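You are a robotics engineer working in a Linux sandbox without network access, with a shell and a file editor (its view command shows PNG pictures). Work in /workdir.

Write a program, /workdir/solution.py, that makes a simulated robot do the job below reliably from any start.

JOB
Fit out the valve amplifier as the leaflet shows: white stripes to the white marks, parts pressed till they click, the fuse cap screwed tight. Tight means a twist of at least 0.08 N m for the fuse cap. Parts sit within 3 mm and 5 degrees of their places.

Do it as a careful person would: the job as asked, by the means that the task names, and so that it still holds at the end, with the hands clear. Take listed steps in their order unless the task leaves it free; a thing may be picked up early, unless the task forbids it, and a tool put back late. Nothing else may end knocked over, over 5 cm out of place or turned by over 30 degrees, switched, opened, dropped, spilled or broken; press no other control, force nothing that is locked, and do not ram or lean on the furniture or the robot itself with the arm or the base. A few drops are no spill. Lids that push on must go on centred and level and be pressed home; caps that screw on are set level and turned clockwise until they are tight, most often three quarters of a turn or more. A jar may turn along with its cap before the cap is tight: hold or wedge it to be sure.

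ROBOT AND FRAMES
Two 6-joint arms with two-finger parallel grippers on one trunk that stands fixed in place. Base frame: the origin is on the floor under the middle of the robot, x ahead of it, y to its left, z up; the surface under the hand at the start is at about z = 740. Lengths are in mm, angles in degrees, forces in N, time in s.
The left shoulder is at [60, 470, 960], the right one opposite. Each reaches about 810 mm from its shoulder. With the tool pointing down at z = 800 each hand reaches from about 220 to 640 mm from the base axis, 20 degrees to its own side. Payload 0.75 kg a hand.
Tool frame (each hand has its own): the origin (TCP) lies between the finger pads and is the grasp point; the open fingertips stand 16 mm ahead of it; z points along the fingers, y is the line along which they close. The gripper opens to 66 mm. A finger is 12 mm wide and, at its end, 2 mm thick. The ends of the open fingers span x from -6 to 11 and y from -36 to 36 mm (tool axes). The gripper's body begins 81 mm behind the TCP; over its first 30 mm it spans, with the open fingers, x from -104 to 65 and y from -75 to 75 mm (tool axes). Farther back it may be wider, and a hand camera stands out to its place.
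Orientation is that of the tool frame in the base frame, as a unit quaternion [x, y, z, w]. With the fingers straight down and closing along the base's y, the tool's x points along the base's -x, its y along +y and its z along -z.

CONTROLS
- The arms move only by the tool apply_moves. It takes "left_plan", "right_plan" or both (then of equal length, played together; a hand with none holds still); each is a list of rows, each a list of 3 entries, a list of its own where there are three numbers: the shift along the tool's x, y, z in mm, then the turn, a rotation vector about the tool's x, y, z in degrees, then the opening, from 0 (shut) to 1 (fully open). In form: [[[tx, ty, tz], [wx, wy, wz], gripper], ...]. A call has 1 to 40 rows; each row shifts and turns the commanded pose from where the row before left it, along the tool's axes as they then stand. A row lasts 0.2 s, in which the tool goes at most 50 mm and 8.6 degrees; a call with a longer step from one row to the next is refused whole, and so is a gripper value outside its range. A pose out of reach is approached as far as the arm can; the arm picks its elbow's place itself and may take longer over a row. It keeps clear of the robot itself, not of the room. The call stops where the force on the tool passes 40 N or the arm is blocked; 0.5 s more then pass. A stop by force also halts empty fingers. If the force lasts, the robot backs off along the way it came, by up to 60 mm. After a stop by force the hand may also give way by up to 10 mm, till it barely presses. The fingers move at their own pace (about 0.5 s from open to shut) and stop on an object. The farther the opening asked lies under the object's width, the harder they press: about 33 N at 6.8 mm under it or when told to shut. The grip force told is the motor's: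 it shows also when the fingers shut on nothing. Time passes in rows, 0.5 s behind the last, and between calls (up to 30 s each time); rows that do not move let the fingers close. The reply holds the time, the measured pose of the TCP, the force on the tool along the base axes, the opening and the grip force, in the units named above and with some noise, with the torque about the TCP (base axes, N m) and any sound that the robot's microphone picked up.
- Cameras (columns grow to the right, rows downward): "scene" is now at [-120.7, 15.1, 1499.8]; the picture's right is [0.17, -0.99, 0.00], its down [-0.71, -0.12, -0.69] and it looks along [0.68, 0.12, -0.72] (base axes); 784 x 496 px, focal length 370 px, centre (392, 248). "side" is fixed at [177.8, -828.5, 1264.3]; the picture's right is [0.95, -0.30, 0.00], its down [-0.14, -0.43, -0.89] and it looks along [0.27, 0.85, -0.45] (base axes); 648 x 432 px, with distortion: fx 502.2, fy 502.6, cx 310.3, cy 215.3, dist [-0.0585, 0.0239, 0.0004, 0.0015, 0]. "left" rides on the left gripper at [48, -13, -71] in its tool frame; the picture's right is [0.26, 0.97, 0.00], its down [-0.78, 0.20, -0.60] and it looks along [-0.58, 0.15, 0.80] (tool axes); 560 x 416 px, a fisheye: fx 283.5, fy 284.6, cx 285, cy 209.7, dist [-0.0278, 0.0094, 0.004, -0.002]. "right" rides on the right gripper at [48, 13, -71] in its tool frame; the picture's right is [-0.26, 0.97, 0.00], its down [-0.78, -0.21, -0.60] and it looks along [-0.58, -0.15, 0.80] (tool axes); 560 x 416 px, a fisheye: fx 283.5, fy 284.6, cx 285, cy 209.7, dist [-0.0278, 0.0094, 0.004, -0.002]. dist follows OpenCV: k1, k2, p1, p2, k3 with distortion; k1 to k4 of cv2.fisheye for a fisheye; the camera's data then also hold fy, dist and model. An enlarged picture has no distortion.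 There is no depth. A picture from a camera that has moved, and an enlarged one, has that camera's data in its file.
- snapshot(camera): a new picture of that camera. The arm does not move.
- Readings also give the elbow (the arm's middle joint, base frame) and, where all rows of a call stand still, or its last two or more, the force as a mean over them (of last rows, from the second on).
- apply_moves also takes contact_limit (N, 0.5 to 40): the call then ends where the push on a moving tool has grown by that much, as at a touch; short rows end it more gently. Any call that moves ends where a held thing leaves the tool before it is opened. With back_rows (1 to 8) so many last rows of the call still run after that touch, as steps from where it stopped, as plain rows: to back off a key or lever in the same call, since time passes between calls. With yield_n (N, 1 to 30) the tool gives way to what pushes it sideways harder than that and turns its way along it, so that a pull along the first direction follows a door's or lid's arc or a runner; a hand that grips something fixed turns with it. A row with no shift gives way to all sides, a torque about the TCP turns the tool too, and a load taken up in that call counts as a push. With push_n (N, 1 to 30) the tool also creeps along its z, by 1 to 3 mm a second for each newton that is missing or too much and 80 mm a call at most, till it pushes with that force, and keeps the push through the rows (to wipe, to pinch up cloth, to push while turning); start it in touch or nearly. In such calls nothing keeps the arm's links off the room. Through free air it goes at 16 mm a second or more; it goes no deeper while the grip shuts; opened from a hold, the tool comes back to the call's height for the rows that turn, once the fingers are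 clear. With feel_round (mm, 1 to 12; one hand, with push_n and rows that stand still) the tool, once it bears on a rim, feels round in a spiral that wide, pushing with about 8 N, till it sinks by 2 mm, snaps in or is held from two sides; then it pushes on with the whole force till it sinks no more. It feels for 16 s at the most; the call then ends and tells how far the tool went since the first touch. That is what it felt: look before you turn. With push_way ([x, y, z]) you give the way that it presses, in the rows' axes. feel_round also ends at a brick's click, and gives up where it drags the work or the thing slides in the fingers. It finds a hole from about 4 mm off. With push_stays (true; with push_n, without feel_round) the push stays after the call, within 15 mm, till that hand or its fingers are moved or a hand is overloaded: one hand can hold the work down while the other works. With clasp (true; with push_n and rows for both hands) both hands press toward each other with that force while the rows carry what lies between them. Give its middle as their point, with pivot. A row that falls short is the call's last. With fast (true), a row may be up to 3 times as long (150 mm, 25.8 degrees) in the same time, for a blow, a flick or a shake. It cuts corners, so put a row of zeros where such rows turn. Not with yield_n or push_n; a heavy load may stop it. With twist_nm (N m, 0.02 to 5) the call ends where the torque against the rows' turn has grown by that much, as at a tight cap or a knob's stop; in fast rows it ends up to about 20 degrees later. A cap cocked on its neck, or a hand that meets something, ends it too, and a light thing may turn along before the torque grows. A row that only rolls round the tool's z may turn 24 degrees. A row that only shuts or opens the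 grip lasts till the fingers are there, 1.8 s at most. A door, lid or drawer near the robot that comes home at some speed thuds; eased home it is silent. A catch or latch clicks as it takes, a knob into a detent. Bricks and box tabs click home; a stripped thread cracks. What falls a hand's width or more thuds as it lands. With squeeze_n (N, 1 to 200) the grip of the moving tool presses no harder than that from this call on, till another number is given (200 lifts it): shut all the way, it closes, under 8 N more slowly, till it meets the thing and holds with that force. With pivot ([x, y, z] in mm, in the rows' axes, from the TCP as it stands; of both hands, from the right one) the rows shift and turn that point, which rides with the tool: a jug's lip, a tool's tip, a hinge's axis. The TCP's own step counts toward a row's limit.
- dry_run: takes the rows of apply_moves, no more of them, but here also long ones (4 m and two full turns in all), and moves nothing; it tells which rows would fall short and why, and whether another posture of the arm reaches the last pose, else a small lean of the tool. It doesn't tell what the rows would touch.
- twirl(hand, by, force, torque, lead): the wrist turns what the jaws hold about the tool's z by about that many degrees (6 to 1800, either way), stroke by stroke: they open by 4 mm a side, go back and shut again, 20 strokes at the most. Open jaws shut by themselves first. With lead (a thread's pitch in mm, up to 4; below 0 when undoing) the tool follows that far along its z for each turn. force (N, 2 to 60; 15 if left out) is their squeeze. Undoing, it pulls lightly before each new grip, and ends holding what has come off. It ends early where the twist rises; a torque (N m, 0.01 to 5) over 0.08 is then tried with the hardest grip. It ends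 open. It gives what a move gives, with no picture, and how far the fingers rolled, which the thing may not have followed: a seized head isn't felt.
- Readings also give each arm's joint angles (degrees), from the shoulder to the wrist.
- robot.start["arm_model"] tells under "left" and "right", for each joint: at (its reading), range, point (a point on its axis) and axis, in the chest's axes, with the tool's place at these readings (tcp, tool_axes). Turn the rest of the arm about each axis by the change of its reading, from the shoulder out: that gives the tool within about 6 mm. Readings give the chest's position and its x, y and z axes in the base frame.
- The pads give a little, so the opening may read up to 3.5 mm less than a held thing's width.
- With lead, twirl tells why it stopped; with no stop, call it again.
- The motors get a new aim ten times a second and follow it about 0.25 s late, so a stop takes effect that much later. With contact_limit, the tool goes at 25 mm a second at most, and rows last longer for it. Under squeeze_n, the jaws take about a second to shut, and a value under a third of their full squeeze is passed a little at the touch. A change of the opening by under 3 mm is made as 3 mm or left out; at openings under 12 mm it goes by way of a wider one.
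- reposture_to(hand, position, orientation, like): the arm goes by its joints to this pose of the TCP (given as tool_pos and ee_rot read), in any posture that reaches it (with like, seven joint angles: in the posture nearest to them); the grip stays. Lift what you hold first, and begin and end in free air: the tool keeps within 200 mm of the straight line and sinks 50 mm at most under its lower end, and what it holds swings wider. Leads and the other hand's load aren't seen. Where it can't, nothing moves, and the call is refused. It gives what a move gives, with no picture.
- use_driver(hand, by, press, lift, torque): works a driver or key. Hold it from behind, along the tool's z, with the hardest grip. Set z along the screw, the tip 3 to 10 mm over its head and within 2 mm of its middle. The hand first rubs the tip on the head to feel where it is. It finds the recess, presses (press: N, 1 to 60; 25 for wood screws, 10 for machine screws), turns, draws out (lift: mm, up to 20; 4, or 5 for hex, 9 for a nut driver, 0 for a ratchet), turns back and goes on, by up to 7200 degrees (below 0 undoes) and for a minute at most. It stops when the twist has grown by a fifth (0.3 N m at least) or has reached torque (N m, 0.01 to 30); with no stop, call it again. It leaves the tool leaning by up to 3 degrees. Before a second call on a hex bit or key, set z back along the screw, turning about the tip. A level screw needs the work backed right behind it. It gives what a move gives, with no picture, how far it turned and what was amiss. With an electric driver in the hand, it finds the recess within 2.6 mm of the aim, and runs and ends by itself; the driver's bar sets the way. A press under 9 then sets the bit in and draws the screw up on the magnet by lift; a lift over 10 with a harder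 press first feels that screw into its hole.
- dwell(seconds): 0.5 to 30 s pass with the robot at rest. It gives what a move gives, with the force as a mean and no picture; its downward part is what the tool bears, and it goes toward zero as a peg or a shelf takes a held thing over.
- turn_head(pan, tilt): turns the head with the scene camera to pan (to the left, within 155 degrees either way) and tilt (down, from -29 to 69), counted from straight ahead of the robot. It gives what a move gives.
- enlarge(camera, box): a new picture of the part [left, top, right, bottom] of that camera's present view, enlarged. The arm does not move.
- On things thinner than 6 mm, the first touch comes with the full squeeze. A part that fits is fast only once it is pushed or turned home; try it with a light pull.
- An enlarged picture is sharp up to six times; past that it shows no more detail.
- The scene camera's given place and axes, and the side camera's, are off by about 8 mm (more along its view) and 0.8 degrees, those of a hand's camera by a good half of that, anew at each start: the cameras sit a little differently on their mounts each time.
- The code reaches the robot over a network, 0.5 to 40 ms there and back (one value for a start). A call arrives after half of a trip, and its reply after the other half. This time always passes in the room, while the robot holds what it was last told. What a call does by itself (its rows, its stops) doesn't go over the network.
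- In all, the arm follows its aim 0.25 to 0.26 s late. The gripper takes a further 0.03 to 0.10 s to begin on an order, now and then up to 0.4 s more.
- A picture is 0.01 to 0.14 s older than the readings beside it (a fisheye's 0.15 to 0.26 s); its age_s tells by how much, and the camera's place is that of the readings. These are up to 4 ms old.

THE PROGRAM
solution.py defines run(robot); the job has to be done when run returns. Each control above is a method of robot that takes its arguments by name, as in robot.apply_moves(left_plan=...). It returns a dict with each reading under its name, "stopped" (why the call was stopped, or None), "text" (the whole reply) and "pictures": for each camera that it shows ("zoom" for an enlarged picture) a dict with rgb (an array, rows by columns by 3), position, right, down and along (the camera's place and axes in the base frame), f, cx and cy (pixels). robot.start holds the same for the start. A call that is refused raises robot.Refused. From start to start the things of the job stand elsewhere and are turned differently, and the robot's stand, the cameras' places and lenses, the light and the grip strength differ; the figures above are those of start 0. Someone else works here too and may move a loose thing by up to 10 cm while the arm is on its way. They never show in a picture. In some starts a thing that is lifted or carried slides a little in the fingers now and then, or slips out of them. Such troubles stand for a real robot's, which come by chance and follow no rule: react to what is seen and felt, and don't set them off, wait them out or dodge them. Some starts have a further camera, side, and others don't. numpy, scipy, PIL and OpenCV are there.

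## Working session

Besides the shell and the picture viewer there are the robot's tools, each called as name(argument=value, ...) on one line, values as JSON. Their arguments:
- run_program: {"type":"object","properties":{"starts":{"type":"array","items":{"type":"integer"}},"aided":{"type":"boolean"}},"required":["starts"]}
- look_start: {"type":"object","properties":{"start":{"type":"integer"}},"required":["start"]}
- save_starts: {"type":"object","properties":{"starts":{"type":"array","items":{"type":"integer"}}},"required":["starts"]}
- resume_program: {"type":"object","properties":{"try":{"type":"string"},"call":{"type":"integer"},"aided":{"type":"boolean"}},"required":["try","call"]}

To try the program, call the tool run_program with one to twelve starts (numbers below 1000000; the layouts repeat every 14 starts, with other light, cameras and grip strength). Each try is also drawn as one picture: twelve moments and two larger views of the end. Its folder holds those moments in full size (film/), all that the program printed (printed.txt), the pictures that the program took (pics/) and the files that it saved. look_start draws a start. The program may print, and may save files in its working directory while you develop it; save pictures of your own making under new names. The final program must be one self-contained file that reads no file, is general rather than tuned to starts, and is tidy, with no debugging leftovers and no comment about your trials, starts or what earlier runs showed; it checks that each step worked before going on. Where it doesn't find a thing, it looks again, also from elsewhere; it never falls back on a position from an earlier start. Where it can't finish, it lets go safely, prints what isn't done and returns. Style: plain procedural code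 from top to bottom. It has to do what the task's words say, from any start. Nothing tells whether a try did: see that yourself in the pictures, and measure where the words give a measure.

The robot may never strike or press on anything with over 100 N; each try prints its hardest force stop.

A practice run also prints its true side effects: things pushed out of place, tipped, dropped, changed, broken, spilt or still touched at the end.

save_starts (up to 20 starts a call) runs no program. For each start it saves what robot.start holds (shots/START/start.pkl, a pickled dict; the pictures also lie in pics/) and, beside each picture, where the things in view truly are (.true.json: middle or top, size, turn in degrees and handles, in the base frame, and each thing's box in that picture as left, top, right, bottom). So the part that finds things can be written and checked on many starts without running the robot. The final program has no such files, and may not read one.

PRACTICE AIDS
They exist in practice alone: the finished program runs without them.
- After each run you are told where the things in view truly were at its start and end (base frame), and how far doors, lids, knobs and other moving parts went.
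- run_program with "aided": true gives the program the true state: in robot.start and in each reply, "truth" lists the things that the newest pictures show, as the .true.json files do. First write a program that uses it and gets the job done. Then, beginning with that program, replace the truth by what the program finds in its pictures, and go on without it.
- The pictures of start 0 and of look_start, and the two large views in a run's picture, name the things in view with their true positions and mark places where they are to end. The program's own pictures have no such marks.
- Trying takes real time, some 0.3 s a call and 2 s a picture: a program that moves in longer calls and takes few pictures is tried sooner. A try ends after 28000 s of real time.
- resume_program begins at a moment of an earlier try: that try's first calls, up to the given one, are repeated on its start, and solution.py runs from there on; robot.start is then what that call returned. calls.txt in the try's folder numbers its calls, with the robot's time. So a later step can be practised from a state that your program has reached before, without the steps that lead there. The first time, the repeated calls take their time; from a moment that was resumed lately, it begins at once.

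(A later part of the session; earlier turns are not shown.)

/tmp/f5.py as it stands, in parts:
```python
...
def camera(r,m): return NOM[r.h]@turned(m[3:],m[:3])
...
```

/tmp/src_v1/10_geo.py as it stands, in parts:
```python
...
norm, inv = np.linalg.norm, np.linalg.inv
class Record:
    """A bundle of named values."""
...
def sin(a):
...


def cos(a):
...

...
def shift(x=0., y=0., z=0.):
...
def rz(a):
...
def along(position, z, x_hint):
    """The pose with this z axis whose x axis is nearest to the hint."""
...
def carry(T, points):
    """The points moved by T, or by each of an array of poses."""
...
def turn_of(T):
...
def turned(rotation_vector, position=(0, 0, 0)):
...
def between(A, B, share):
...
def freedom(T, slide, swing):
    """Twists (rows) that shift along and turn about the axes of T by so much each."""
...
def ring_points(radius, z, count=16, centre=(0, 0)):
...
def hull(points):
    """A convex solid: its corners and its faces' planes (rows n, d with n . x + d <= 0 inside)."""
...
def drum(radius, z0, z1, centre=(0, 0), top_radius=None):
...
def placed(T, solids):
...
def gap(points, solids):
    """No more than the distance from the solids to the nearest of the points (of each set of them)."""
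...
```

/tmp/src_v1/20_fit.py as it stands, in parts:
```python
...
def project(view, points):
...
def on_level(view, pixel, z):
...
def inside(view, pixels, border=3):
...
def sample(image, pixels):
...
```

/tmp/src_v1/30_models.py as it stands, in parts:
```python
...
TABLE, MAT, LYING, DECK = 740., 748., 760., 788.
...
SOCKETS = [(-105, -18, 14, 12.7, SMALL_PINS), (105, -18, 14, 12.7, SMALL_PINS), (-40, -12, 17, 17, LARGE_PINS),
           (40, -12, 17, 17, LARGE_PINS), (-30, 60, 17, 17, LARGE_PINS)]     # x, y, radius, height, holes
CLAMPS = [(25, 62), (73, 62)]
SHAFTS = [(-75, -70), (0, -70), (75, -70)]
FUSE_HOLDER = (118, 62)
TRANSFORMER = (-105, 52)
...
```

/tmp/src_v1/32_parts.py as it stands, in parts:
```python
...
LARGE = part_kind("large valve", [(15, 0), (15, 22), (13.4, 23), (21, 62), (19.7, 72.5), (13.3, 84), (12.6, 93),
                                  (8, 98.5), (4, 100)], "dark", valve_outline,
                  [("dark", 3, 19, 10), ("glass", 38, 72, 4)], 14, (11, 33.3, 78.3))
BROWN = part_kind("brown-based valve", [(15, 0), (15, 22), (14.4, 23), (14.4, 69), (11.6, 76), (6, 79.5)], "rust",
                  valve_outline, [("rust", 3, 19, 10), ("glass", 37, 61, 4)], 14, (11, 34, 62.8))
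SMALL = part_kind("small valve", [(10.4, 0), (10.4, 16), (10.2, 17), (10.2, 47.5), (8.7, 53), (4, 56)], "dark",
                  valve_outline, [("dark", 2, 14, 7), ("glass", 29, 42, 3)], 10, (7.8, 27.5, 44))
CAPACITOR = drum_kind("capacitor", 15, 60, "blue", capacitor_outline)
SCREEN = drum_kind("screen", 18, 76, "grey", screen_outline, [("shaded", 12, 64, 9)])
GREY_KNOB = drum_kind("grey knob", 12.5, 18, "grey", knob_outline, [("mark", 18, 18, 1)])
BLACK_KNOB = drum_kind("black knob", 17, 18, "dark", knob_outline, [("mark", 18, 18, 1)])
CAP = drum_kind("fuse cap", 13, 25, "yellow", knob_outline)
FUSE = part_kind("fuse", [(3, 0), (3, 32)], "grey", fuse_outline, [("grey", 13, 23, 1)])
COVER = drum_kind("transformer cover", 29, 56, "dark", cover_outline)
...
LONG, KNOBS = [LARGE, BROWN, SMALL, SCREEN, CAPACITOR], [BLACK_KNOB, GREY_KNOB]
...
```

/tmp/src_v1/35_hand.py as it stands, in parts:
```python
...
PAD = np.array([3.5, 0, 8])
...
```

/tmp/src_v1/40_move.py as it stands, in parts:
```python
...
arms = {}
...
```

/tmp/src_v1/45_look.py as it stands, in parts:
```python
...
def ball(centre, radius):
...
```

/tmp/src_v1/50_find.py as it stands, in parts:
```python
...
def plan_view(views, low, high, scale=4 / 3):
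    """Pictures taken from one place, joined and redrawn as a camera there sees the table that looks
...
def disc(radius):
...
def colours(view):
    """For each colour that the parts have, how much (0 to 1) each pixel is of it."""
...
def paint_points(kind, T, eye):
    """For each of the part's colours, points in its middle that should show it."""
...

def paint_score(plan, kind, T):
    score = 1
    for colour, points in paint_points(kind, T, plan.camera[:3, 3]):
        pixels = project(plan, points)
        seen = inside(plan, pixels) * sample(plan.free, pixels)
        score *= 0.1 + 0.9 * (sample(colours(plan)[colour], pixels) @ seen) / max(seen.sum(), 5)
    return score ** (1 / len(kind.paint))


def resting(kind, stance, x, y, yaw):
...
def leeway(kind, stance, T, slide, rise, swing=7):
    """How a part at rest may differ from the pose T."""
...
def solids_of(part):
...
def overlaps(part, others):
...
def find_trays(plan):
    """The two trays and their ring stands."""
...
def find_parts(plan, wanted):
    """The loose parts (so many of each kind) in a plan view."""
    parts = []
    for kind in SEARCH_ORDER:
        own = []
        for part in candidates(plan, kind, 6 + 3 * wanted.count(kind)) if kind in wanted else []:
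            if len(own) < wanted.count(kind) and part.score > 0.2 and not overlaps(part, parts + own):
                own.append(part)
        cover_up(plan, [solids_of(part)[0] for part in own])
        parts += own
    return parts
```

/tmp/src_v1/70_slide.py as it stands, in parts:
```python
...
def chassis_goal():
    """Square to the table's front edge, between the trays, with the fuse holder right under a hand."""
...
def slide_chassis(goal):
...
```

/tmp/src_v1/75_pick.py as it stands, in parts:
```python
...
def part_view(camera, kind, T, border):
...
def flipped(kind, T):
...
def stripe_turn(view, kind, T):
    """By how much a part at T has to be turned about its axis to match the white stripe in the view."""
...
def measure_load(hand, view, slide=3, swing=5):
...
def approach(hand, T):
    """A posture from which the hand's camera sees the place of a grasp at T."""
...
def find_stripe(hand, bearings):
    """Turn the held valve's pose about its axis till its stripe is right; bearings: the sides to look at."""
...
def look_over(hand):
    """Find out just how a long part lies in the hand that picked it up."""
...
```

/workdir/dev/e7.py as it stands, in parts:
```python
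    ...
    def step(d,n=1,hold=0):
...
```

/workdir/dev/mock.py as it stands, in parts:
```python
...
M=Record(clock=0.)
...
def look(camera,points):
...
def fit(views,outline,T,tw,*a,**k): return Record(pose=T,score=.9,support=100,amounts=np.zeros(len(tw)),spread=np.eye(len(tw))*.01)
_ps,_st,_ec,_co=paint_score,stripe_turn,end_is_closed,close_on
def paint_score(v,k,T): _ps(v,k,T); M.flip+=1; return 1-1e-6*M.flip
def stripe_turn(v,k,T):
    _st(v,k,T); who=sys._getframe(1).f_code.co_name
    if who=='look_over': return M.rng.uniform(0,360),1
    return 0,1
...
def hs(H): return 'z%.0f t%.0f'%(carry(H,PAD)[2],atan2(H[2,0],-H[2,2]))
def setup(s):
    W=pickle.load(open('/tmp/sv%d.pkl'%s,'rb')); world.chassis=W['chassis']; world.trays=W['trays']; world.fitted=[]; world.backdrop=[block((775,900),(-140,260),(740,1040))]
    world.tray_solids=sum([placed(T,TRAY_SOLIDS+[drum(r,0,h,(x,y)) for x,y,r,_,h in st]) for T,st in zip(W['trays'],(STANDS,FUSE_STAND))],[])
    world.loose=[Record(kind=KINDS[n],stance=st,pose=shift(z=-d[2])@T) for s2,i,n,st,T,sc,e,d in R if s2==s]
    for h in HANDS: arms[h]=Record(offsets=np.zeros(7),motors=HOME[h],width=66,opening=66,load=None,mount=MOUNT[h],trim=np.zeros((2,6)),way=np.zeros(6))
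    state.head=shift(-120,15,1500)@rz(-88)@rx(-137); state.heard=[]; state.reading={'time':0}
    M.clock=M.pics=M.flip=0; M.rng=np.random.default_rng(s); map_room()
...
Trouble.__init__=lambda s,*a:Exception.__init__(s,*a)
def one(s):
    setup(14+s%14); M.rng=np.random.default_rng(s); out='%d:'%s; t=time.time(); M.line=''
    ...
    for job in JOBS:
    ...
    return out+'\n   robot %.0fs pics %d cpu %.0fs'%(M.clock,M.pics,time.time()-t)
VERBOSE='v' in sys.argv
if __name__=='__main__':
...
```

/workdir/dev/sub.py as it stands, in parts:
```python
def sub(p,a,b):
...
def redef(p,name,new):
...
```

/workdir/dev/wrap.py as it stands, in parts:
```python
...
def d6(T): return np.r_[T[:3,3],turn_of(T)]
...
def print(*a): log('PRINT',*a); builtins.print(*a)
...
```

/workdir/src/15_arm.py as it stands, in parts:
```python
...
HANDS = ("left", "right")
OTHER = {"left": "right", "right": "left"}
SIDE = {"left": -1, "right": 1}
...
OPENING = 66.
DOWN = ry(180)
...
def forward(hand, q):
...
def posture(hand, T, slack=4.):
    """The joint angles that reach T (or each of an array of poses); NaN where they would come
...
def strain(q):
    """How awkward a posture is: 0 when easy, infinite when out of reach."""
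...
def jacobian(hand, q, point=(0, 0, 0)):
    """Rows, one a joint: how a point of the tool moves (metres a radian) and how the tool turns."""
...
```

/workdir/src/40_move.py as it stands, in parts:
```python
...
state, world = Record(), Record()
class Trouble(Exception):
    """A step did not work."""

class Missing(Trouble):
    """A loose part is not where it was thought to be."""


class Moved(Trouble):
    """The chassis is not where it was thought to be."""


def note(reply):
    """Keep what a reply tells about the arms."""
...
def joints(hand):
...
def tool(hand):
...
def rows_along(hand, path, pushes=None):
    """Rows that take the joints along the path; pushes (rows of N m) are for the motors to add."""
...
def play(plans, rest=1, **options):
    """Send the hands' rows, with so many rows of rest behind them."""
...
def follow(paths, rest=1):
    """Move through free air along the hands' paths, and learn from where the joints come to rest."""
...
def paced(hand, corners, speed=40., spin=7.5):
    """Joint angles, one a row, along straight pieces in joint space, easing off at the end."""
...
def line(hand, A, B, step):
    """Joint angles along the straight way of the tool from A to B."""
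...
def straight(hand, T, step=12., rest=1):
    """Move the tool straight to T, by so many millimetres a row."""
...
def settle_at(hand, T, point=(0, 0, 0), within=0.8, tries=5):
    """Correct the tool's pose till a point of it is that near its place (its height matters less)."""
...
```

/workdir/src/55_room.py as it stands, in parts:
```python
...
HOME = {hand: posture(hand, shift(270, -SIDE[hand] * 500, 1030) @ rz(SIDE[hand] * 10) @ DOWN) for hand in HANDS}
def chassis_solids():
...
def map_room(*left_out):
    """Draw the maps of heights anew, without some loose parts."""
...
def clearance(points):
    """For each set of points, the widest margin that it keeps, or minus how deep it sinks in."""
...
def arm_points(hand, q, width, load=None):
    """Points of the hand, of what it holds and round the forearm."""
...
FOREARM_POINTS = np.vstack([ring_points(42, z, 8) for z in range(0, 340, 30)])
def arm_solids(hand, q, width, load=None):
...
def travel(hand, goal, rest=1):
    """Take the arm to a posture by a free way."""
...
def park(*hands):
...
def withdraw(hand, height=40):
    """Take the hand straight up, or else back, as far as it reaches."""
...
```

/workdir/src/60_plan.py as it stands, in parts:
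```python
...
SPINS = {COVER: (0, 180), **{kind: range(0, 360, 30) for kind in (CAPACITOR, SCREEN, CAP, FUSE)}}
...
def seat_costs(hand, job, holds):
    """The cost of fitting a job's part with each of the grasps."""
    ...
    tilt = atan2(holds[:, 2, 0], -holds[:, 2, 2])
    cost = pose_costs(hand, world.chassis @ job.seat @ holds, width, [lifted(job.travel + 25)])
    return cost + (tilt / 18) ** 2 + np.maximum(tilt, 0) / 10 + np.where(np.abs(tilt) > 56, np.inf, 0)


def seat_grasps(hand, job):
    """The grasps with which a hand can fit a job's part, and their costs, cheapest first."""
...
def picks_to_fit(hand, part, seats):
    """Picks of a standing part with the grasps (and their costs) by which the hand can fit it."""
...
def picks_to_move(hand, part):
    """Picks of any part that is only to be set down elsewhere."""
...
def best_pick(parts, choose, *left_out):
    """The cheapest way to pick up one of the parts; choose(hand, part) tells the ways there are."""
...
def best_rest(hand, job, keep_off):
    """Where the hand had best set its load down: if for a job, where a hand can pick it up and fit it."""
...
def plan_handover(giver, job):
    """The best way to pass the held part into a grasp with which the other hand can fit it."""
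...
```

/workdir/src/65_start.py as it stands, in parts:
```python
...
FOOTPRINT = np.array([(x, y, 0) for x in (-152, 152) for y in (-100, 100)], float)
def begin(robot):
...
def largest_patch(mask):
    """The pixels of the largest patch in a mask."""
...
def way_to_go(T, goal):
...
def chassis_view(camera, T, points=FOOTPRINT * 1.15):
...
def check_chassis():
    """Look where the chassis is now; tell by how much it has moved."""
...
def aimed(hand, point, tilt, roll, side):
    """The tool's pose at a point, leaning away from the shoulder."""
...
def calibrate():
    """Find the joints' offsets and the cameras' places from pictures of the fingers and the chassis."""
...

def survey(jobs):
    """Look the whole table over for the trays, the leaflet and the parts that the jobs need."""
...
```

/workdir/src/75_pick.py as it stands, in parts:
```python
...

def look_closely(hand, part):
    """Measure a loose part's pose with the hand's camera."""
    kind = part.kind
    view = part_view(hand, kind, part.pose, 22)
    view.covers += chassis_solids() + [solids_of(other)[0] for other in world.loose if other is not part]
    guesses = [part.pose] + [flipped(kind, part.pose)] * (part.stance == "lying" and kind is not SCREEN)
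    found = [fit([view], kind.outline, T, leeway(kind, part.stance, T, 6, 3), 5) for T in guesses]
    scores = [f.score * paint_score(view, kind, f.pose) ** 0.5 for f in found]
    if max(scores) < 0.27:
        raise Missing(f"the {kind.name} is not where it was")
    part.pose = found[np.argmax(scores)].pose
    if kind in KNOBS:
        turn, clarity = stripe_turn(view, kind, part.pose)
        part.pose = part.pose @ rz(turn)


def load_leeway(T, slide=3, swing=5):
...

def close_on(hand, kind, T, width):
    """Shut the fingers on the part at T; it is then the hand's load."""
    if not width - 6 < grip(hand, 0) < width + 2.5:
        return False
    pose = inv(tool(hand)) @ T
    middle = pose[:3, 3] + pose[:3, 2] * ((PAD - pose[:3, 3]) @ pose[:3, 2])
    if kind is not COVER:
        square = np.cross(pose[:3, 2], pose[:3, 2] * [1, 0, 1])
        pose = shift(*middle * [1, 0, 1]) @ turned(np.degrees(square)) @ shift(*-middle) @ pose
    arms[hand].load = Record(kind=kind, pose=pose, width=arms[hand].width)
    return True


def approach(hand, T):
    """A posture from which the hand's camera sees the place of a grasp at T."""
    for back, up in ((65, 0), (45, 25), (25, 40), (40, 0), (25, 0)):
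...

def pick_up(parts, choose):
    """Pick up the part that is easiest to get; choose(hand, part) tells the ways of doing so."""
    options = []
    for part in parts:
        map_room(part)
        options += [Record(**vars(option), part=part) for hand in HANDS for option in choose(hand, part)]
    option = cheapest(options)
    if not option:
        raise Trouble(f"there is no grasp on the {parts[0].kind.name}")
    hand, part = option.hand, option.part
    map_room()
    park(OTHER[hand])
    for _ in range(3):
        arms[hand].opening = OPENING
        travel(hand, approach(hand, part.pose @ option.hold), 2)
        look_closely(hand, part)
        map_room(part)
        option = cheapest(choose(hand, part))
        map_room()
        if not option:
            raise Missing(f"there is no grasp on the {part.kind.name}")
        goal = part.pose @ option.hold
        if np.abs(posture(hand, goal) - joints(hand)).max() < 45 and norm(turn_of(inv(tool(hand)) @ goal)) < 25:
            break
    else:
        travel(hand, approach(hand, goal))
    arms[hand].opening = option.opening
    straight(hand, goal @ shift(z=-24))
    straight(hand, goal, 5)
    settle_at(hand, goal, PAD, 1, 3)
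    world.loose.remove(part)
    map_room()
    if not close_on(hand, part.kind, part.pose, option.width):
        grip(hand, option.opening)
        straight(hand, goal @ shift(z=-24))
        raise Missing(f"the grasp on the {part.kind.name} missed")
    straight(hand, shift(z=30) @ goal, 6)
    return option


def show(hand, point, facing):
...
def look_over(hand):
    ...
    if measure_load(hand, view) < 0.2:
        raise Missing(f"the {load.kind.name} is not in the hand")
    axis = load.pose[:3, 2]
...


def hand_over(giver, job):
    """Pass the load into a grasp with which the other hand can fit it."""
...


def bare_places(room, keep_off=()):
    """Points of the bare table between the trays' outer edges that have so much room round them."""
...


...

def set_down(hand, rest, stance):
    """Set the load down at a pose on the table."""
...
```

```bash
cd /workdir; cat > /tmp/e2.py <<'EOF'
exec(open('/workdir/dev/sub.py').read())
P='src/75_pick.py'
redef('src/40_move.py','grip','''
def grip(hand, opening, squeeze=200):
    arms[hand].opening = float(np.clip(opening, 0, OPENING))
    play({hand: []}, 1, squeeze_n=squeeze)
    return arms[hand].width
''')
redef('src/50_find.py','paint_score','''
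def paint_score(plan, kind, T):
    score = 1
    for colour, points in paint_points(kind, T, plan.camera[:3, 3]):
        pixels = project(plan, points)
        seen = inside(plan, pixels) * sample(plan.free, pixels)
        score *= 0.1 + 0.9 * (sample(colours(plan)[colour], pixels) @ seen) / max(seen.sum(), 5)
    return score ** (1 / len(kind.paint))
''')
redef(P,'look_closely','''
def look_closely(hand, part):
    """Measure a loose part's pose with the hand's camera."""
    kind = part.kind
    view = part_view(hand, kind, part.pose, 22)
    view.covers += chassis_solids() + [solids_of(other)[0] for other in world.loose if other is not part]
    guesses = [part.pose] + [flipped(kind, part.pose)] * (part.stance == "lying" and kind is not SCREEN)
    found = max((fit([view], kind.outline, T, leeway(kind, part.stance, T, 6, 3), 5) for T in guesses),
                key=lambda f: f.score * paint_score(view, kind, f.pose) ** 0.5)
    turn, clarity = stripe_turn(view, kind, found.pose) if kind in KNOBS else (0, 1)
    if found.score < 0.3 or clarity < 0.25:
        world.loose.remove(part)
        world.refuted.append(part)
        raise Trouble(f"the {kind.name} is not where it was")
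    part.pose = found.pose @ rz(turn)
''')
redef(P,'close_on','''
def close_on(hand, kind, T, width):
    """Shut the fingers on the part at T, which brings it into line with them; it is then the hand's load."""
    if not width - 6 < grip(hand, 0) < width + 2.5:
        return False
    pose = inv(tool(hand)) @ T
    middle = pose[:3, 3] + pose[:3, 2] * ((PAD - pose[:3, 3]) @ pose[:3, 2])
    if kind is COVER:
        square = np.cross(pose[:3, 0], Y * np.sign(pose[1, 0]))
    else:
        square = np.cross(pose[:3, 2], pose[:3, 2] * [1, 0, 1])
    pose = shift(*middle * [1, 0, 1]) @ turned(np.degrees(square)) @ shift(*-middle) @ pose
    arms[hand].load = Record(kind=kind, pose=pose, width=arms[hand].width)
    return True
''')
redef(P,'pick_up','''
def pick_up(parts, choose):
    """Pick up the part that is easiest to get; choose(hand, part) tells the ways of doing so."""
    option = best_pick(parts, choose)
    if not option:
        raise Trouble(f"there is no grasp on the {parts[0].kind.name}")
    hand, part = option.hand, option.part
    park(OTHER[hand])
    for _ in range(3):
        arms[hand].opening = OPENING
        travel(hand, approach(hand, part.pose @ option.hold), 2)
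        look_closely(hand, part)
        option = best_pick([part], lambda taker, _: choose(hand, part) if taker == hand else [])
        if not option:
            raise Trouble(f"there is no grasp on the {part.kind.name}")
        goal = part.pose @ option.hold
        if np.abs(posture(hand, goal) - joints(hand)).max() < 45 and norm(turn_of(inv(tool(hand)) @ goal)) < 25:
            break
    else:
        travel(hand, approach(hand, goal))
    arms[hand].opening = option.opening
    straight(hand, goal @ shift(z=-24))
    straight(hand, goal, 5)
    settle_at(hand, goal, PAD, 1, 3)
    world.loose.remove(part)
    map_room()
    if not close_on(hand, part.kind, part.pose, option.width):
        grip(hand, option.opening)
        straight(hand, goal @ shift(z=-24))
        raise Trouble(f"the grasp on the {part.kind.name} missed")
    straight(hand, shift(z=30) @ goal, 6)
    check_hold(hand)
    return option


def check_hold(hand):
    if arms[hand].width < arms[hand].load.width - 6 or arms[hand].width < 1:
        name, arms[hand].load = arms[hand].load.kind.name, None
        raise Trouble(f"the {name} slipped out of the hand")
''')
redef(P,'hand_over','''
def hand_over(giver, plan):
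    """Pass the load to the other hand."""
    taker, load = OTHER[giver], arms[giver].load
    travel(giver, posture(giver, plan.pose))
    T = tool(giver) @ load.pose
    arms[taker].opening = plan.opening
    travel(taker, posture(taker, T @ shift(z=55) @ plan.hold, 0), 2)
    check_hold(giver)
    T = tool(giver) @ load.pose
    found = fit([part_view(taker, load.kind, T, 15)], load.kind.outline, T,
                freedom(T @ shift(z=load.kind.height / 2), (3, 3, 2), (1.5, 1.5, 0)), 4)
    T = found.pose if found.score > 0.25 else T
    straight(taker, T @ plan.hold, 6)
    settle_at(taker, T @ plan.hold, PAD, 1, 3)
    if not close_on(taker, load.kind, T, plan.width):
        grip(taker, plan.opening)
        straight(taker, T @ shift(z=55) @ plan.hold)
        raise Trouble(f"the {load.kind.name} was not taken over")
    arms[giver].load = None
    grip(giver, load.width + 14)
    straight(giver, tool(giver) @ shift(z=-60), 12, 0)
    park(giver)
    return taker
''')
redef(P,'bare_places',''); redef(P,'ferries','')
redef(P,'set_down','''
def set_down(hand, job=None, keep_off=()):
    """Set the load down clear of some solids, and if for a job, where it is easy to take for that."""
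    load = arms[hand].load
    rest = best_rest(hand, job, keep_off)
    goal = rest @ inv(load.pose)
    travel(hand, posture(hand, shift(z=25) @ goal, 0))
    straight(hand, shift(z=3) @ goal, 6)
    straight(hand, shift(z=-1.5) @ goal, 2)
    arms[hand].load = None
    world.loose.append(Record(kind=load.kind, stance="lying" if load.kind in LONG else "standing", pose=rest, score=1))
    grip(hand, load.width + 13)
    withdraw(hand)
    map_room()


def make_room(parts, choose):
    """Move a neighbour away that makes it hard to pick up any of the parts."""
    option = best_pick(parts, choose)
    cost = option.cost if option else 45
    distance = lambda other: min(norm(other.pose[:3, 3] - part.pose[:3, 3]) for part in parts)
    for other in sorted(world.loose, key=distance) if cost > 12 else ():
        if other.kind not in (FUSE, parts[0].kind) and distance(other) < 220:
            freed = best_pick(parts, choose, other)
            if freed and freed.cost < cost - 5 and best_pick([other], picks_to_move):
                hand = pick_up([other], picks_to_move).hand
                return set_down(hand, keep_off=[drum(170, TABLE, DECK, freed.part.pose[:2, 3])])
''')
sub(P,'raise Missing(f"the {load.kind.name} is not in the hand")','raise Trouble(f"the {load.kind.name} is not to be seen in the hand")')
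sub('src/40_move.py','''class Missing(Trouble):
    """A loose part is not where it was thought to be."""


class Moved(Trouble):
    """The chassis is not where it was thought to be."""


''','')
sub('src/50_find.py','''            if len(own) < wanted.count(kind) and part.score > 0.2 and not overlaps(part, parts + own):
''','''            taken = parts + own + [other for other in world.refuted if other.kind is kind]
            if len(own) < wanted.count(kind) and part.score > 0.2 and not overlaps(part, taken):
''')
redef('src/65_start.py','survey','''
def wanted_kinds():
    return [job.kind for job in JOBS if job not in world.fitted]


def survey():
    """Look the whole table over for the trays, the leaflet and the parts that are still to be fitted."""
    park(*HANDS)
    tiles = [look("scene", np.array([(x, y, LYING) for x in xs for y in ys]))
             for xs in ((240, 540), (510, 830)) for ys in ((200, 570), (-130, 240), (-470, -90))]
    tiles[0].covers += chassis_solids()
    plan = plan_view(tiles, (220, -520), (860, 620))
    find_trays(plan)
    paper = on_level(plan, largest_patch(cv2.erode(colours(plan)["pale"], disc(4)) > 0.5)[::5], TABLE)
    world.backdrop = []
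    if paper[:, 0].min() > 680:
        world.backdrop = [hull(np.vstack([paper, paper + [150, 0, 0], paper + [150, 0, 300], paper + [60, 0, 300]]) - 6 * X)]
    world.loose = find_parts(plan, wanted_kinds())
    map_room()


def search(kind):
    """Look for a part that the scene camera does not show with the hands' cameras, patch by patch."""
    side = 1 if kind.pins or kind is SCREEN else -1
    patches = [(x, side * y) for y in (230, 430, 0, -230, -430) for x in (620, 380)]
    for x, y in patches:
        hand = "left" if y > 0 else "right"
        spots = np.array([aimed(hand, np.array([x, y, LYING]), tilt, roll, 0) @ shift(-25, 0, -250)
                          for tilt in range(0, 60, 10) for roll in (0, 180)])
        cameras = spots @ arms[hand].mount
        spots = np.array([between(C, along(C[:3, 3], [x, y, LYING] - C[:3, 3], C[:3, 0]), 1) for C in cameras])
        postures = posture(hand, spots @ inv(arms[hand].mount))
        cost = strain(postures) + (spots[:, 2, 2] + 1) * 10
        if not np.isfinite(cost.min()):
            continue
        park(OTHER[hand])
        travel(hand, postures[cost.argmin()], 2)
        view = look(hand, ball(np.array([x, y, LYING]), 170)[[0, 1, 3, 4]])
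        view.covers += chassis_solids() + [solids_of(part)[0] for part in world.loose]
        world.loose += find_parts(plan_view([view], (x - 180, y - 170), (x + 180, y + 170)), [kind])
        if any(part.kind is kind for part in world.loose):
            return map_room()
    world.refuted = []
    raise Trouble(f"the {kind.name} is not to be seen")
''')
sub('src/65_start.py','''        cameras = spots @ arms[hand].mount
        spots = np.array([between(C, along(C[:3, 3], [x, y, LYING] - C[:3, 3], C[:3, 0]), 1) for C in cameras])
''','''        spots = np.array([along(C[:3, 3], [x, y, LYING] - C[:3, 3], C[:3, 0]) for C in spots @ arms[hand].mount])
''')
EOF
python3 /tmp/e2.py
cat > src/80_fit.py <<'EOF'


# ---------------------------------------------------------------------------------------------
# Fitting parts
# ---------------------------------------------------------------------------------------------
FEELING = np.vstack([np.zeros((1, 3)), ring_points(1.2, 0, 6), ring_points(2.4, 0, 8)])
TIGHT = 0.17        # N m


def loose(kind):
    if not any(part.kind is kind for part in world.loose):
        search(kind)
    return [part for part in world.loose if part.kind is kind]


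def take_long(job):
    """Pick a long part up across its body and pass it to the hand that is to fit it."""
    for _ in range(3):
        make_room(loose(job.kind), picks_across)
        giver = pick_up(loose(job.kind), picks_across).hand
        look_over(giver)
        plan = plan_handover(giver, job)
        if plan:
            hand = hand_over(giver, plan)
            load = arms[hand].load
            if job.kind.pins and not find_stripe(hand, [load.pose[:3, :3] @ (sin(a), -cos(a), -0.3) for a in (0, 35, -35)]):
                raise Trouble(f"the stripe of the {job.kind.name} is not to be seen")
            return hand
        set_down(giver)
    raise Trouble(f"the {job.kind.name} can't be passed on")


def take_short(job):
    """Pick a standing part up with a hand that can fit it, if need be after moving it."""
    seats = {hand: seat_grasps(hand, job) for hand in HANDS}
    easiest = min(cost.min(initial=np.inf) for _, cost in seats.values())
    for detour in (7, 20, 30):
        def choose(hand, part):
            moves = picks_to_move(hand, part) if job.kind is not FUSE else []
            for option in moves:
                option.cost += easiest + detour
            return picks_to_fit(hand, part, seats[hand]) + moves

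        make_room(loose(job.kind), choose)
        option = pick_up(loose(job.kind), choose)
        if option.fits:
            return option.hand
        set_down(option.hand, job)
    raise Trouble(f"no hand can fit the {job.kind.name}")


def seat_view(hand, job):
    around = np.clip(job.pose[:3, 3] * [1, 1, 0] + ring_points(110, 0, 8), (-150, -100, 0), (150, 100, 0))
    fingers = carry(inv(world.chassis) @ tool(hand), ball(PAD, 25))
    return chassis_view(hand, world.chassis, np.vstack([around, fingers]))


def chassis_seen(view, job):
    """The chassis' pose as a hand's camera shows it round a job's seat."""
    found = fit([view], chassis_outline, world.chassis, freedom(world.chassis @ job.pose, (4, 4, 3), (1, 1, 1)), 4)
    if found.score < 0.4:
        raise Trouble("the chassis is not where it was")
    return found.pose


def line_up(hand, job):
    """Bring the load over its seat, and tell the seat's pose as the hand's camera sees it."""
    load = arms[hand].load
    spins = np.array([rz(spin) for spin in SPINS.get(job.kind, [0])])
    cost = seat_costs(hand, job, spins @ inv(load.pose))
    if not np.isfinite(cost.min()):
        raise Trouble(f"the seat of the {job.kind.name} is out of reach")
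    seat = job.pose @ spins[cost.argmin()]
    park(OTHER[hand])
    travel(hand, posture(hand, world.chassis @ seat @ shift(z=job.rims[0] + 20) @ inv(load.pose), 0), 2)
    check_hold(hand)
    view = seat_view(hand, job)
    if measure_load(hand, view, 2, 3) < 0.2:
        raise Trouble(f"the {job.kind.name} is not to be seen in the hand")
    if job.kind in KNOBS:
        load.pose = load.pose @ rz(stripe_turn(view, job.kind, tool(hand) @ load.pose)[0])
    view.covers += placed(tool(hand), solids_of(load))
    return chassis_seen(view, job) @ seat


def height_over(hand, seat):
    return (inv(seat) @ tool(hand) @ arms[hand].load.pose)[2, 3]


def bear_down(hand, seat, height, force=0):
    """Move the load down its seat's axis to a height, pressing with a force on top of that."""
    load = arms[hand].load
    path = line(hand, seat @ shift(z=height_over(hand, seat)) @ inv(load.pose), seat @ shift(z=height) @ inv(load.pose), 2)
    pushes = [jacobian(hand, q, load.pose[:3, 3])[:, :3] @ (-force * seat[:3, 2]) for q in path]
    play({hand: rows_along(hand, path, pushes)})
    return height_over(hand, seat)


def pass_rim(hand, seat, rim):
    """Lower the load past the height of a rim, feeling round where it comes to stand on that; tell where it went in."""
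    load = arms[hand].load
    for offset in FEELING:
        aim = seat @ shift(*offset)
        above = aim @ shift(z=rim + 3.5) @ inv(load.pose)
        straight(hand, above, 5)
        settle_at(hand, above, load.pose[:3, 3], 0.4, 4)
        if bear_down(hand, aim, rim - 8) < rim - 4:
            return aim
    raise Trouble(f"the {load.kind.name} does not go into its seat")


def press_home(hand, job, seat):
    """Press the load into its seat, harder and harder, till it clicks or, if it has no click, is down."""
    height = bear_down(hand, seat, job.stop - 2)
    for force in (5, 10, 16, 22, 28):
        if "snap" in state.heard or height < job.stop + (-5 if job.clicks else 1):
            break
        height = bear_down(hand, seat, max(height - 5, job.stop - 2), force)
    bear_down(hand, seat, height - 0.1)
    return "snap" in state.heard if job.clicks else height < job.stop + 3


def let_go(hand):
    width, arms[hand].load = arms[hand].width, None
    grip(hand, width + 10)
    withdraw(hand)


def seat_error(camera, job):
    """How far above its seat the camera shows a fitted part; None if it doesn't show it there."""
    T = world.chassis @ job.pose
    view = part_view(camera, job.kind, T, 45)
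    view.covers += placed(world.chassis, [solid for other in world.fitted if other is not job for solid in solids_of(other)])
    found = fit([view], job.kind.outline, T, freedom(T, (1.5, 1.5, 4), (1, 1, 0)), 4)
    return (inv(T) @ found.pose)[2, 3] if found.score > 0.3 else None


def fit_part(job):
    hand = take_long(job) if job.kind in LONG else take_short(job)
    seat = line_up(hand, job)
    state.heard = ""
    for rim in job.rims:
        seat = pass_rim(hand, seat, rim)
    home = press_home(hand, job, seat)
    world.fitted.append(job)
    let_go(hand)
    map_room()
    seat_error(hand, job)
    return home


def tighten(job):
    """Screw the cap down, stroke by stroke, till the fingers slip on it under a twist that makes it tight."""
    holds = np.array([job.pose @ shift(z=27) @ rz(turn) @ DOWN for turn in (0, 120, 240)])
    costs = {hand: strain(posture(hand, world.chassis @ holds)) for hand in HANDS}
    hand = min(HANDS, key=lambda hand: costs[hand].min())
    hold = holds[costs[hand].argmin()]

    def wound_back(T):
        q = posture(hand, T, 0)
        if np.isnan(q).any():
            raise Trouble("the fuse cap is out of reach")
        return np.r_[q[:5], -150 * SIDE[hand]]

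    park(OTHER[hand])
    arms[hand].opening = 40
    travel(hand, posture(hand, shift(z=40) @ world.chassis @ hold, 0), 2)
    start = wound_back(chassis_seen(seat_view(hand, job), job) @ hold)
    travel(hand, wound_back(shift(z=40) @ world.chassis @ hold))
    straight(hand, forward(hand, start), 6)
    roll, twists = np.eye(6)[5] * SIDE[hand], [0]
    for _ in range(7):
        follow({hand: paced(hand, [joints(hand), start], spin=8.2)})
        settle_at(hand, forward(hand, start), PAD, 1, 3)
        if grip(hand, 0, 25) < 2 * CAP.radius - 6:
            raise Trouble("the fuse cap is not on its holder")
        for turns in np.linspace(7.5, 300, 40).reshape(4, 10, 1):
            play({hand: rows_along(hand, start + turns * roll)})
            twists.append(state.reading[hand + "_wrist_torque"][2])
            if min(twists[-2:]) > TIGHT:
                return let_go(hand)
        grip(hand, 38)
    raise Trouble("the fuse cap does not get tight")
EOF
cat > src/90_run.py <<'EOF'


# ---------------------------------------------------------------------------------------------
# The job, in the leaflet's order: the part, its place, the height of its foot when it is home
# and the heights above that at which it has to pass a rim.
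# ---------------------------------------------------------------------------------------------
STEPS = ([(COVER, TRANSFORMER, 0, (51, 40)), (FUSE, FUSE_HOLDER, 0, (20,)), (CAP, FUSE_HOLDER, 12, (20,))]
         + [(CAPACITOR, place, 0, (12,)) for place in CLAMPS]
         + [(SMALL, socket[:2], 12.7, (10,)) for socket in SOCKETS[:2]] + [(BROWN, SOCKETS[4][:2], 17, (14,))]
         + [(SCREEN, socket[:2], 0, (69, 13)) for socket in SOCKETS[:2]]
         + [(LARGE, socket[:2], 17, (14,)) for socket in SOCKETS[2:4]]
         + [(kind, SHAFTS[i], 3, (13,)) for kind, i in ((BLACK_KNOB, 1), (GREY_KNOB, 0), (GREY_KNOB, 2))])
JOBS = [Record(kind=kind, pose=shift(*place, z), rims=rims, stop=6 * (kind is CAP), clicks=kind not in (COVER, FUSE, CAP))
        for kind, place, z, rims in STEPS]


def clear_the_way(goal):
    """Move the parts that the chassis would push along."""
    stand, way = (hull(np.vstack([carry(T, FOOTPRINT + z * Z) for T in poses for z in (50, -50)]))
                  for poses in ([world.chassis], [world.chassis, goal]))
    for part in list(world.loose):
        points = carry(part.pose, part.kind.points)
        if gap(points, [way]) < min(8, gap(points, [stand]) - 4) and best_pick([part], picks_to_move):
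            set_down(pick_up([part], picks_to_move).hand, keep_off=[way])


def draw_up():
    """Bring the chassis to where the hands can work on it."""
    goal = chassis_goal()
    if way_to_go(world.chassis, goal) > 30:
        clear_the_way(goal)
        slide_chassis(goal)
        survey()


def clear_hands():
    """Take the hands off whatever they are at, set down what they hold and park them."""
    for hand, arm in arms.items():
        if arm.load and arm.width > max(arm.load.width - 6, 1):
            continue
        arm.load = None
        grip(hand, arm.width + 12)
    for hand, arm in sorted(arms.items(), key=lambda item: item[1].load is not None):
        if np.abs(joints(hand) - HOME[hand]).max() > 5 and clearance(arm_points(hand, joints(hand), arm.width, arm.load)[None])[0] < 12:
            withdraw(hand)
        if arm.load:
            set_down(hand)
        park(hand)


def persist(step, *arguments):
    """Do a step; after a trouble, clear the hands, look everything over and try again."""
    for attempt in range(6):
        try:
            if attempt:
                clear_hands()
                check_chassis()
                survey()
            return step(*arguments)
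        except Trouble as trouble:
            print(f"Trouble: {trouble}.")
    raise Trouble("a step failed again and again")


def run(robot):
    begin(robot)
    calibrate()
    survey()
    persist(draw_up)
    for job in JOBS:
        persist(fit_part, job)
        if job.kind is CAP:
            persist(tighten, job)
    clear_hands()
EOF
sed -i 's/job.seat/job.pose/g; s/job.travel + 25/job.rims[0] + 25/' src/60_plan.py; grep -n "Missing\|Moved\|job.seat\|travel +" src/*.py
python3 - <<'EOF'
exec(open('/workdir/dev/sub.py').read())
s=open('/workdir/dev/mock.py').read()
a=s.index('def one(s):'); b=s.index("VERBOSE=")
s=s[:a]+'''_sd=set_down
def set_down(h,*a,**k):
    _sd(h,*a,**k); M.line+=' down%s'%world.loose[-1].pose[:2,3].round()
def press_home(*a): return True
def search(k): raise Trouble('unseen')
def one(s):
    setup(14+s%14); M.rng=np.random.default_rng(s); out='%d:'%s; t=time.time(); M.line=''
    draw_up(); out+=M.line+' at %s'%d6(world.chassis)[[0,1,5]]
    for job in JOBS:
        M.line='\\n   '+job.kind.name[:9]; t0=M.clock
        try:
            fit_part(job)
        except Trouble as e:
            if str(e)!='unseen': M.line+=' TROUBLE %s %s'%(e,[f.name for f in traceback.extract_tb(e.__traceback__)][2:])
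            for h in HANDS: arms[h].load=None; arms[h].motors=HOME[h]
        if job not in world.fitted: world.fitted.append(job)
        map_room()
        if VERBOSE or 'TROUBLE' in M.line or 'down' in M.line or max([0]+[float(c) for c in re.findall(r' (\\d+)\\]',M.line)])>7: out+=M.line+' %.0fs'%(M.clock-t0)
    return out+'\\n   robot %.0fs pics %d cpu %.0fs'%(M.clock,M.pics,time.time()-t)
import re
'''+s[b:]
s=s.replace('def survey(jobs)','def survey()').replace("world.fitted=[];","world.fitted=[]; world.refuted=[];").replace("state.heard=[]","state.heard=''")
s=s.replace("    if who=='look_over'","    if who=='look_over'")
open('/workdir/dev/mock.py','w').write(s)
EOF
export OMP_NUM_THREADS=1 OPENBLAS_NUM_THREADS=1; time python dev/mock.py 2>&1 | cut -c1-220
```

```text
0: at [342.   57.1  90. ]
   black kno r[z12 t-0 7] down[ 315. -222.] r[z12 t-48 11] 39s
   grey knob r[z13 t-6 7] down[ 315. -147.] r[z12 t-0 20] down[ 315. -147.] r[z12 t-0 30] down[ 315. -147.] TROUBLE no hand can fit the grey knob ['take_short'] 42s
   robot 628s pics 71 cpu 30s
1: r[z12 t-0 0] down[ 365. -163.] at [342.   25.4 -90. ]
   transform r[z40 t-0 7] down[ 290. -188.] l[z40 t-36 5] 44s
   small val l[z45 t-60 13] >None down[529. 412.] l[z18 t-100 1] >[z45 t-0 2] 65s
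   brown-bas l[z11 t-90 17] >[z57 t-18 2] 44s
   grey knob r[z12 t-0 7] down[ 365. -188.] r[z13 t-6 0] 33s
   robot 646s pics 75 cpu 35s
2: at [ 396.4   25.5 -179.8]
   brown-bas l[z10 t60 9] >[z57 t-0 1] 45s
   black kno r[z12 t-0 7] down[ 290. -155.] l[z12 t-30 3] 43s
   grey knob r[z12 t-0 7] down[ 315. -180.] l[z12 t-36 5] 48s
   grey knob r[z13 t-6 11] down[ 290. -155.] l[z12 t-30 3] 48s
   robot 655s pics 73 cpu 29s
3: at [344.9  38.5 -90. ]
   transform r[z40 t-0 7] down[ 290. -169.] l[z40 t-30 3] 45s
   small val l[z18 t-80 7] >[z45 t-0 2] TROUBLE there is no free way for the arm ['take_long', 'hand_over', 'park', 'travel'] 29s
   brown-bas l[z31 t-70 8] >[z57 t-36 7] 39s
   large val l[z11 t80 1] >[z62 t-0 1] TROUBLE there is no free way for the arm ['take_long', 'hand_over', 'park', 'travel'] 29s
   robot 553s pics 65 cpu 28s
4: at [394.   26.2 180. ]
   screen l[z37 t-60 8] >[z62 t-0 1] 53s
   black kno r[z12 t-0 7] down[ 290. -153.] l[z12 t-24 3] 43s
   grey knob r[z12 t-0 7] down[ 290. -178.] l[z12 t-30 4] 47s
   grey knob r[z12 t-0 7] down[ 290. -178.] l[z12 t-30 4] 52s
   robot 609s pics 68 cpu 30s
5: at [ 415.    25.2 -167.6]
   transform r[z40 t-48 10] 24s
   small val l[z45 t-60 17] >None down[539. 360.] l[z18 t-90 0] >[z45 t-0 1] 66s
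   brown-bas l[z27 t-90 4] >[z57 t-6 2] TROUBLE there is no free way for the arm ['take_long', 'hand_over', 'park', 'travel'] 27s
   black kno r[z12 t-0 7] down[ 290. -179.] l[z12 t-30 4] 43s
   grey knob r[z12 t-0 7] down[ 290. -179.] l[z12 t-30 4] 47s
   robot 612s pics 71 cpu 32s
6: r[z12 t-0 0] down[ 340. -124.] at [342.  55. -90.]
   transform r[z40 t-0 7] down[ 290. -174.] l[z40 t-30 3] 45s
   robot 595s pics 69 cpu 27s
7: r[z12 t-0 0] down[ 390. -119.] at [394.   27.2 180. ]
   black kno r[z12 t-0 7] down[ 290. -144.] l[z12 t-24 3] 44s
   grey knob r[z12 t-0 7] down[ 290. -144.] l[z12 t-24 3] 45s
   grey knob r[z12 t-0 7] down[ 315. -169.] l[z12 t-30 4] 47s
   robot 662s pics 74 cpu 29s
8: r[z12 t-0 0] down[ 340. -178.] at [343.4  24.5 -90. ]
   transform r[z40 t-6 9] down[515. -78.] l[z40 t-36 7] 45s
   small val l[z18 t-90 0] >[z45 t-24 3] TROUBLE there is no free way for the arm ['take_long', 'hand_over', 'travel'] 14s
   robot 592s pics 68 cpu 27s
9: at [400.8  27.4 179.6]
   black kno r[z12 t-0 7] down[ 290. -154.] l[z12 t-30 3] 43s
   grey knob r[z12 t-0 7] down[ 290. -154.] l[z12 t-30 3] 47s
   grey knob r[z12 t-0 7] down[ 315. -129.] l[z12 t-18 3] 50s
   robot 643s pics 73 cpu 25s
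10: at [394.   40.2  -0. ]
   large val l[z12 t120 1] >[z62 t-18 2] TROUBLE there is no free way for the arm ['take_long', 'hand_over', 'park', 'travel'] 29s
   robot 510s pics 64 cpu 23s
11: l[z38 t90 0] down[465. 291.] r[z12 t-0 0] down[ 365. -146.] at [344.5  44.3 -90. ]
   transform r[z40 t-0 7] down[ 290. -171.] l[z40 t-30 3] 45s
   capacitor r[z19 t70 8] >[z47 t-12 2] 39s
   small val l[z8 t90 7] >[z45 t-0 1] TROUBLE there is no free way for the arm ['take_long', 'hand_over', 'travel'] 17s
   brown-bas l[z32 t90 0] >[z57 t-18 3] TROUBLE there is no free way for the arm ['take_long', 'hand_over', 'travel'] 12s
   robot 541s pics 62 cpu 29s
12: at [342.   53.6 -90. ]
   transform r[z40 t-0 7] down[ 290. -197.] l[z40 t-36 5] 45s
   large val l[z35 t60 8] >None down[558. 403.] l[z36 t90 0] >[z62 t-0 1] 58s
   robot 601s pics 73 cpu 30s
13: at [398.2  26.9 179.7]
   small val l[z19 t-50 10] >None down[504. 297.] l[z18 t-90 0] >[z45 t-30 5] 67s
   small val l[z7 t-100 30] >[z45 t-0 1] 45s
   black kno r[z12 t-0 7] down[ 290. -179.] l[z12 t-30 4] 44s
   grey knob r[z12 t-0 7] down[ 290. -154.] l[z12 t-30 3] 47s
   grey knob r[z12 t-0 7] down[ 290. -154.] l[z12 t-24 4] 47s
   robot 660s pics 75 cpu 27s
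real	3m26.970s
user	6m35.007s
sys	0m3.410s
```

```bash
cd /workdir; export OMP_NUM_THREADS=1 OPENBLAS_NUM_THREADS=1; cat > /tmp/h4.py <<'EOF'
import sys; sys.argv=['x']
exec(open('/workdir/dev/mock.py').read().split("if __name__")[0])
for s in (0,1,2,10):
    setup(14+s); world.chassis=chassis_goal(); world.loose=[]
    for j in range(8,15):
        world.fitted=JOBS[:j]; map_room(); job=JOBS[j]; out='%d %s'%(s,job.kind.name[:7])
        for h in HANDS:
            H,c=seat_grasps(h,job)
            out+=' | '+h[0]+' '+' '.join('%s %.1f(s%.1f)'%(hs(H[i]).split()[1],c[i],strain(posture(h,world.chassis@job.pose@H[i]))) for i in range(min(3,len(c))))
        print(out)
EOF
python /tmp/h4.py; cat > /tmp/h5.py <<'EOF'
import sys; sys.argv=['x']
exec(open('/workdir/dev/mock.py').read().split("if __name__")[0])
_t=travel
def travel(hand,goal,rest=1):
    try: _t(hand,goal,rest)
    except Trouble:
        a,o=arms[hand],arms[OTHER[hand]]
        print(hand,'from',joints(hand),tool(hand)[:3,3],'to',goal,forward(hand,goal)[:3,3],'other',joints(OTHER[hand]),tool(OTHER[hand])[:3,3])
        for q in (joints(hand),goal):
            p=arm_points(hand,q,a.width,a.load); print('  room',clearance(p[None]),'apart',gap(p,arm_solids(OTHER[hand],joints(OTHER[hand]),o.width,o.load)),'minx',p[:-len(FOREARM_POINTS),0].min())
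        raise
for s in (3,11): one(s)
EOF
python /tmp/h5.py
```

```text
0 screen | l t-12 0.4(s0.0) t-12 0.4(s0.0) t-12 0.4(s0.0) | r t-0 0.0(s0.0) t-0 0.0(s0.0) t-0 0.0(s0.0)
0 screen | l t-0 0.0(s0.0) t-0 0.0(s0.0) t-0 0.0(s0.0) | r t-36 4.1(s0.1) t-36 4.1(s0.1) t-42 5.4(s0.0)
0 large v | l t-0 0.0(s0.0) t-0 0.0(s0.0) t-0 0.0(s0.0) | r t-0 0.0(s0.0) t-0 0.0(s0.0) t-0 0.0(s0.0)
0 large v | l t-0 0.0(s0.0) t-0 0.0(s0.0) t-0 0.0(s0.0) | r t-18 1.2(s0.2) t-18 1.2(s0.2) t-18 1.3(s0.3)
0 black k | l t-6 0.1(s0.0) t-12 0.4(s0.0) t-12 0.4(s0.0) | r t-48 10.4(s0.2) t-42 10.8(s0.3) t36 13.1(s0.5)
0 grey kn | l t-6 2.5(s0.6) t-30 4.0(s0.9) t-36 5.0(s1.0) | r t-6 0.2(s0.1) t-12 0.8(s0.4) t-6 1.1(s0.0)
0 grey kn | l t-6 0.1(s0.0) t-12 0.4(s0.0) t-12 0.4(s0.0) | r 
1 screen | l t-0 0.0(s0.0) t-0 0.0(s0.0) t-0 0.0(s0.0) | r t-24 1.8(s0.0) t-24 1.8(s0.0) t-30 2.8(s0.0)
1 screen | l t-12 0.4(s0.0) t-12 0.4(s0.0) t-12 0.4(s0.0) | r t-0 0.0(s0.0) t-0 0.0(s0.0) t-0 0.0(s0.0)
1 large v | l t-0 0.0(s0.0) t-0 0.0(s0.0) t-0 0.0(s0.0) | r t-12 0.4(s0.0) t-12 0.4(s0.0) t-12 0.4(s0.0)
1 large v | l t-0 0.0(s0.0) t-0 0.0(s0.0) t-0 0.0(s0.0) | r t-0 0.0(s0.0) t-0 0.0(s0.0) t-0 0.0(s0.0)
1 black k | l t-6 0.1(s0.0) t-12 0.4(s0.0) t-12 0.4(s0.0) | r t-6 0.1(s0.0) t-12 0.4(s0.0) t-12 0.4(s0.0)
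1 grey kn | l t-0 0.0(s0.0) t-6 0.1(s0.0) t-12 0.4(s0.0) | r t-12 0.6(s0.2) t-18 1.0(s0.0) t-18 1.3(s0.0)
1 grey kn | l t-6 0.1(s0.0) t-12 0.4(s0.0) t-12 0.4(s0.0) | r t-0 0.0(s0.0) t-6 0.1(s0.0) t-12 0.4(s0.0)
2 screen | l t-12 0.5(s0.0) t-12 0.5(s0.0) t-18 1.0(s0.0) | r t-30 3.8(s0.0) t-36 4.0(s0.0) t-36 4.1(s0.1)
2 screen | l t-0 0.0(s0.0) t-0 0.0(s0.0) t-0 0.0(s0.0) | r t-0 0.0(s0.0) t-0 0.0(s0.0) t-0 0.0(s0.0)
2 large v | l t-0 0.0(s0.0) t-0 0.0(s0.0) t-0 0.0(s0.0) | r t-18 1.0(s0.0) t-18 1.0(s0.0) t-18 1.0(s0.0)
2 large v | l t-0 0.0(s0.0) t-0 0.0(s0.0) t-0 0.0(s0.0) | r t-6 0.1(s0.0) t-6 0.1(s0.0) t-6 0.1(s0.0)
2 black k | l t-6 0.1(s0.0) t-12 0.4(s0.0) t-12 0.4(s0.0) | r 
2 grey kn | l t-0 0.0(s0.0) t-6 0.1(s0.0) t-12 0.4(s0.0) | r 
2 grey kn | l t-6 0.1(s0.0) t-12 0.4(s0.0) t-12 0.4(s0.0) | r 
10 screen | l t-0 0.0(s0.0) t-0 0.0(s0.0) t-0 0.0(s0.0) | r t-0 0.0(s0.0) t-0 0.0(s0.0) t-0 0.0(s0.0)
10 screen | l t-18 1.0(s0.0) t-18 1.0(s0.0) t-18 1.0(s0.0) | r t-30 2.8(s0.0) t-30 2.8(s0.0) t-30 2.8(s0.0)
10 large v | l t-0 0.0(s0.0) t-0 0.0(s0.0) t-0 0.0(s0.0) | r t-6 0.1(s0.0) t-6 0.1(s0.0) t-6 0.1(s0.0)
10 large v | l t-6 0.1(s0.0) t-6 0.1(s0.0) t-6 0.1(s0.0) | r t-18 1.0(s0.0) t-18 1.0(s0.0) t-18 1.0(s0.0)
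10 black k | l  | r t-6 0.1(s0.0) t-12 0.4(s0.0) t-12 0.4(s0.0)
10 grey kn | l t-0 0.0(s0.0) t-6 0.2(s0.1) t6 0.9(s0.2) | r t-6 0.1(s0.0) t-12 0.4(s0.0) t-12 0.4(s0.0)
10 grey kn | l  | r t-6 0.4(s0.3) t-12 0.4(s0.0) t-12 0.4(s0.0)
left from [ 76.5  60.8  51.9 -98.  109.9  56.3] [360.8  12.5 989. ] to [ -8.1 -27.7 122.2   0.   85.5 -18.1] [ 270.  500. 1030.] other [ 39.8  31.8  68.5  58.3  57.2 -10.6] [ 425.9   20.  1024.3]
  room [20.] apart 44.069440184790324 minx 165.5126053177616
  room [20.] apart 276.74848904844464 minx 194.69555602845844
left from [  80.    58.8   43.6  -84.8   94.9 -125. ] [352.8 -46.9 986. ] to [ -8.1 -27.7 122.2   0.   85.5 -18.1] [ 270.  500. 1030.] other [ 33.4  20.5  81.3  48.2  62.  -34.2] [ 423.9  -72.8 1025.2]
  room [20.] apart 33.919571637264994 minx 144.389329192762
  room [20.] apart 339.9291865512419 minx 194.69555602845844
right from [ -8.1 -27.7 122.2   0.   85.5 -18.1] [ 270. -500. 1030.] to [ 81.4  51.8  57.3 -91.3  89.9 -64.9] [ 340.9   51.6 1004.9] other [39.8 33.  54.6 25.6 76.  28.7] [ 443.8   41.9 1019.4]
  room [20.] apart 376.17704029188985 minx 194.69555602845844
  room [20.] apart 35.49999999999983 minx 132.2287893475228
right from [ -8.1 -27.7 122.2   0.   85.5 -18.1] [ 270. -500. 1030.] to [ 80.5  42.4  77.9 -94.3  80.7 -77.5] [343.   31.  986.8] other [51.5 29.5 57.7 -6.9 73.7 57. ] [ 429.    42.3 1018.7]
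  room [20.] apart 348.4475961411764 minx 194.69555602845844
  room [20.] apart 24.00294925036073 minx 137.10019298032023
```

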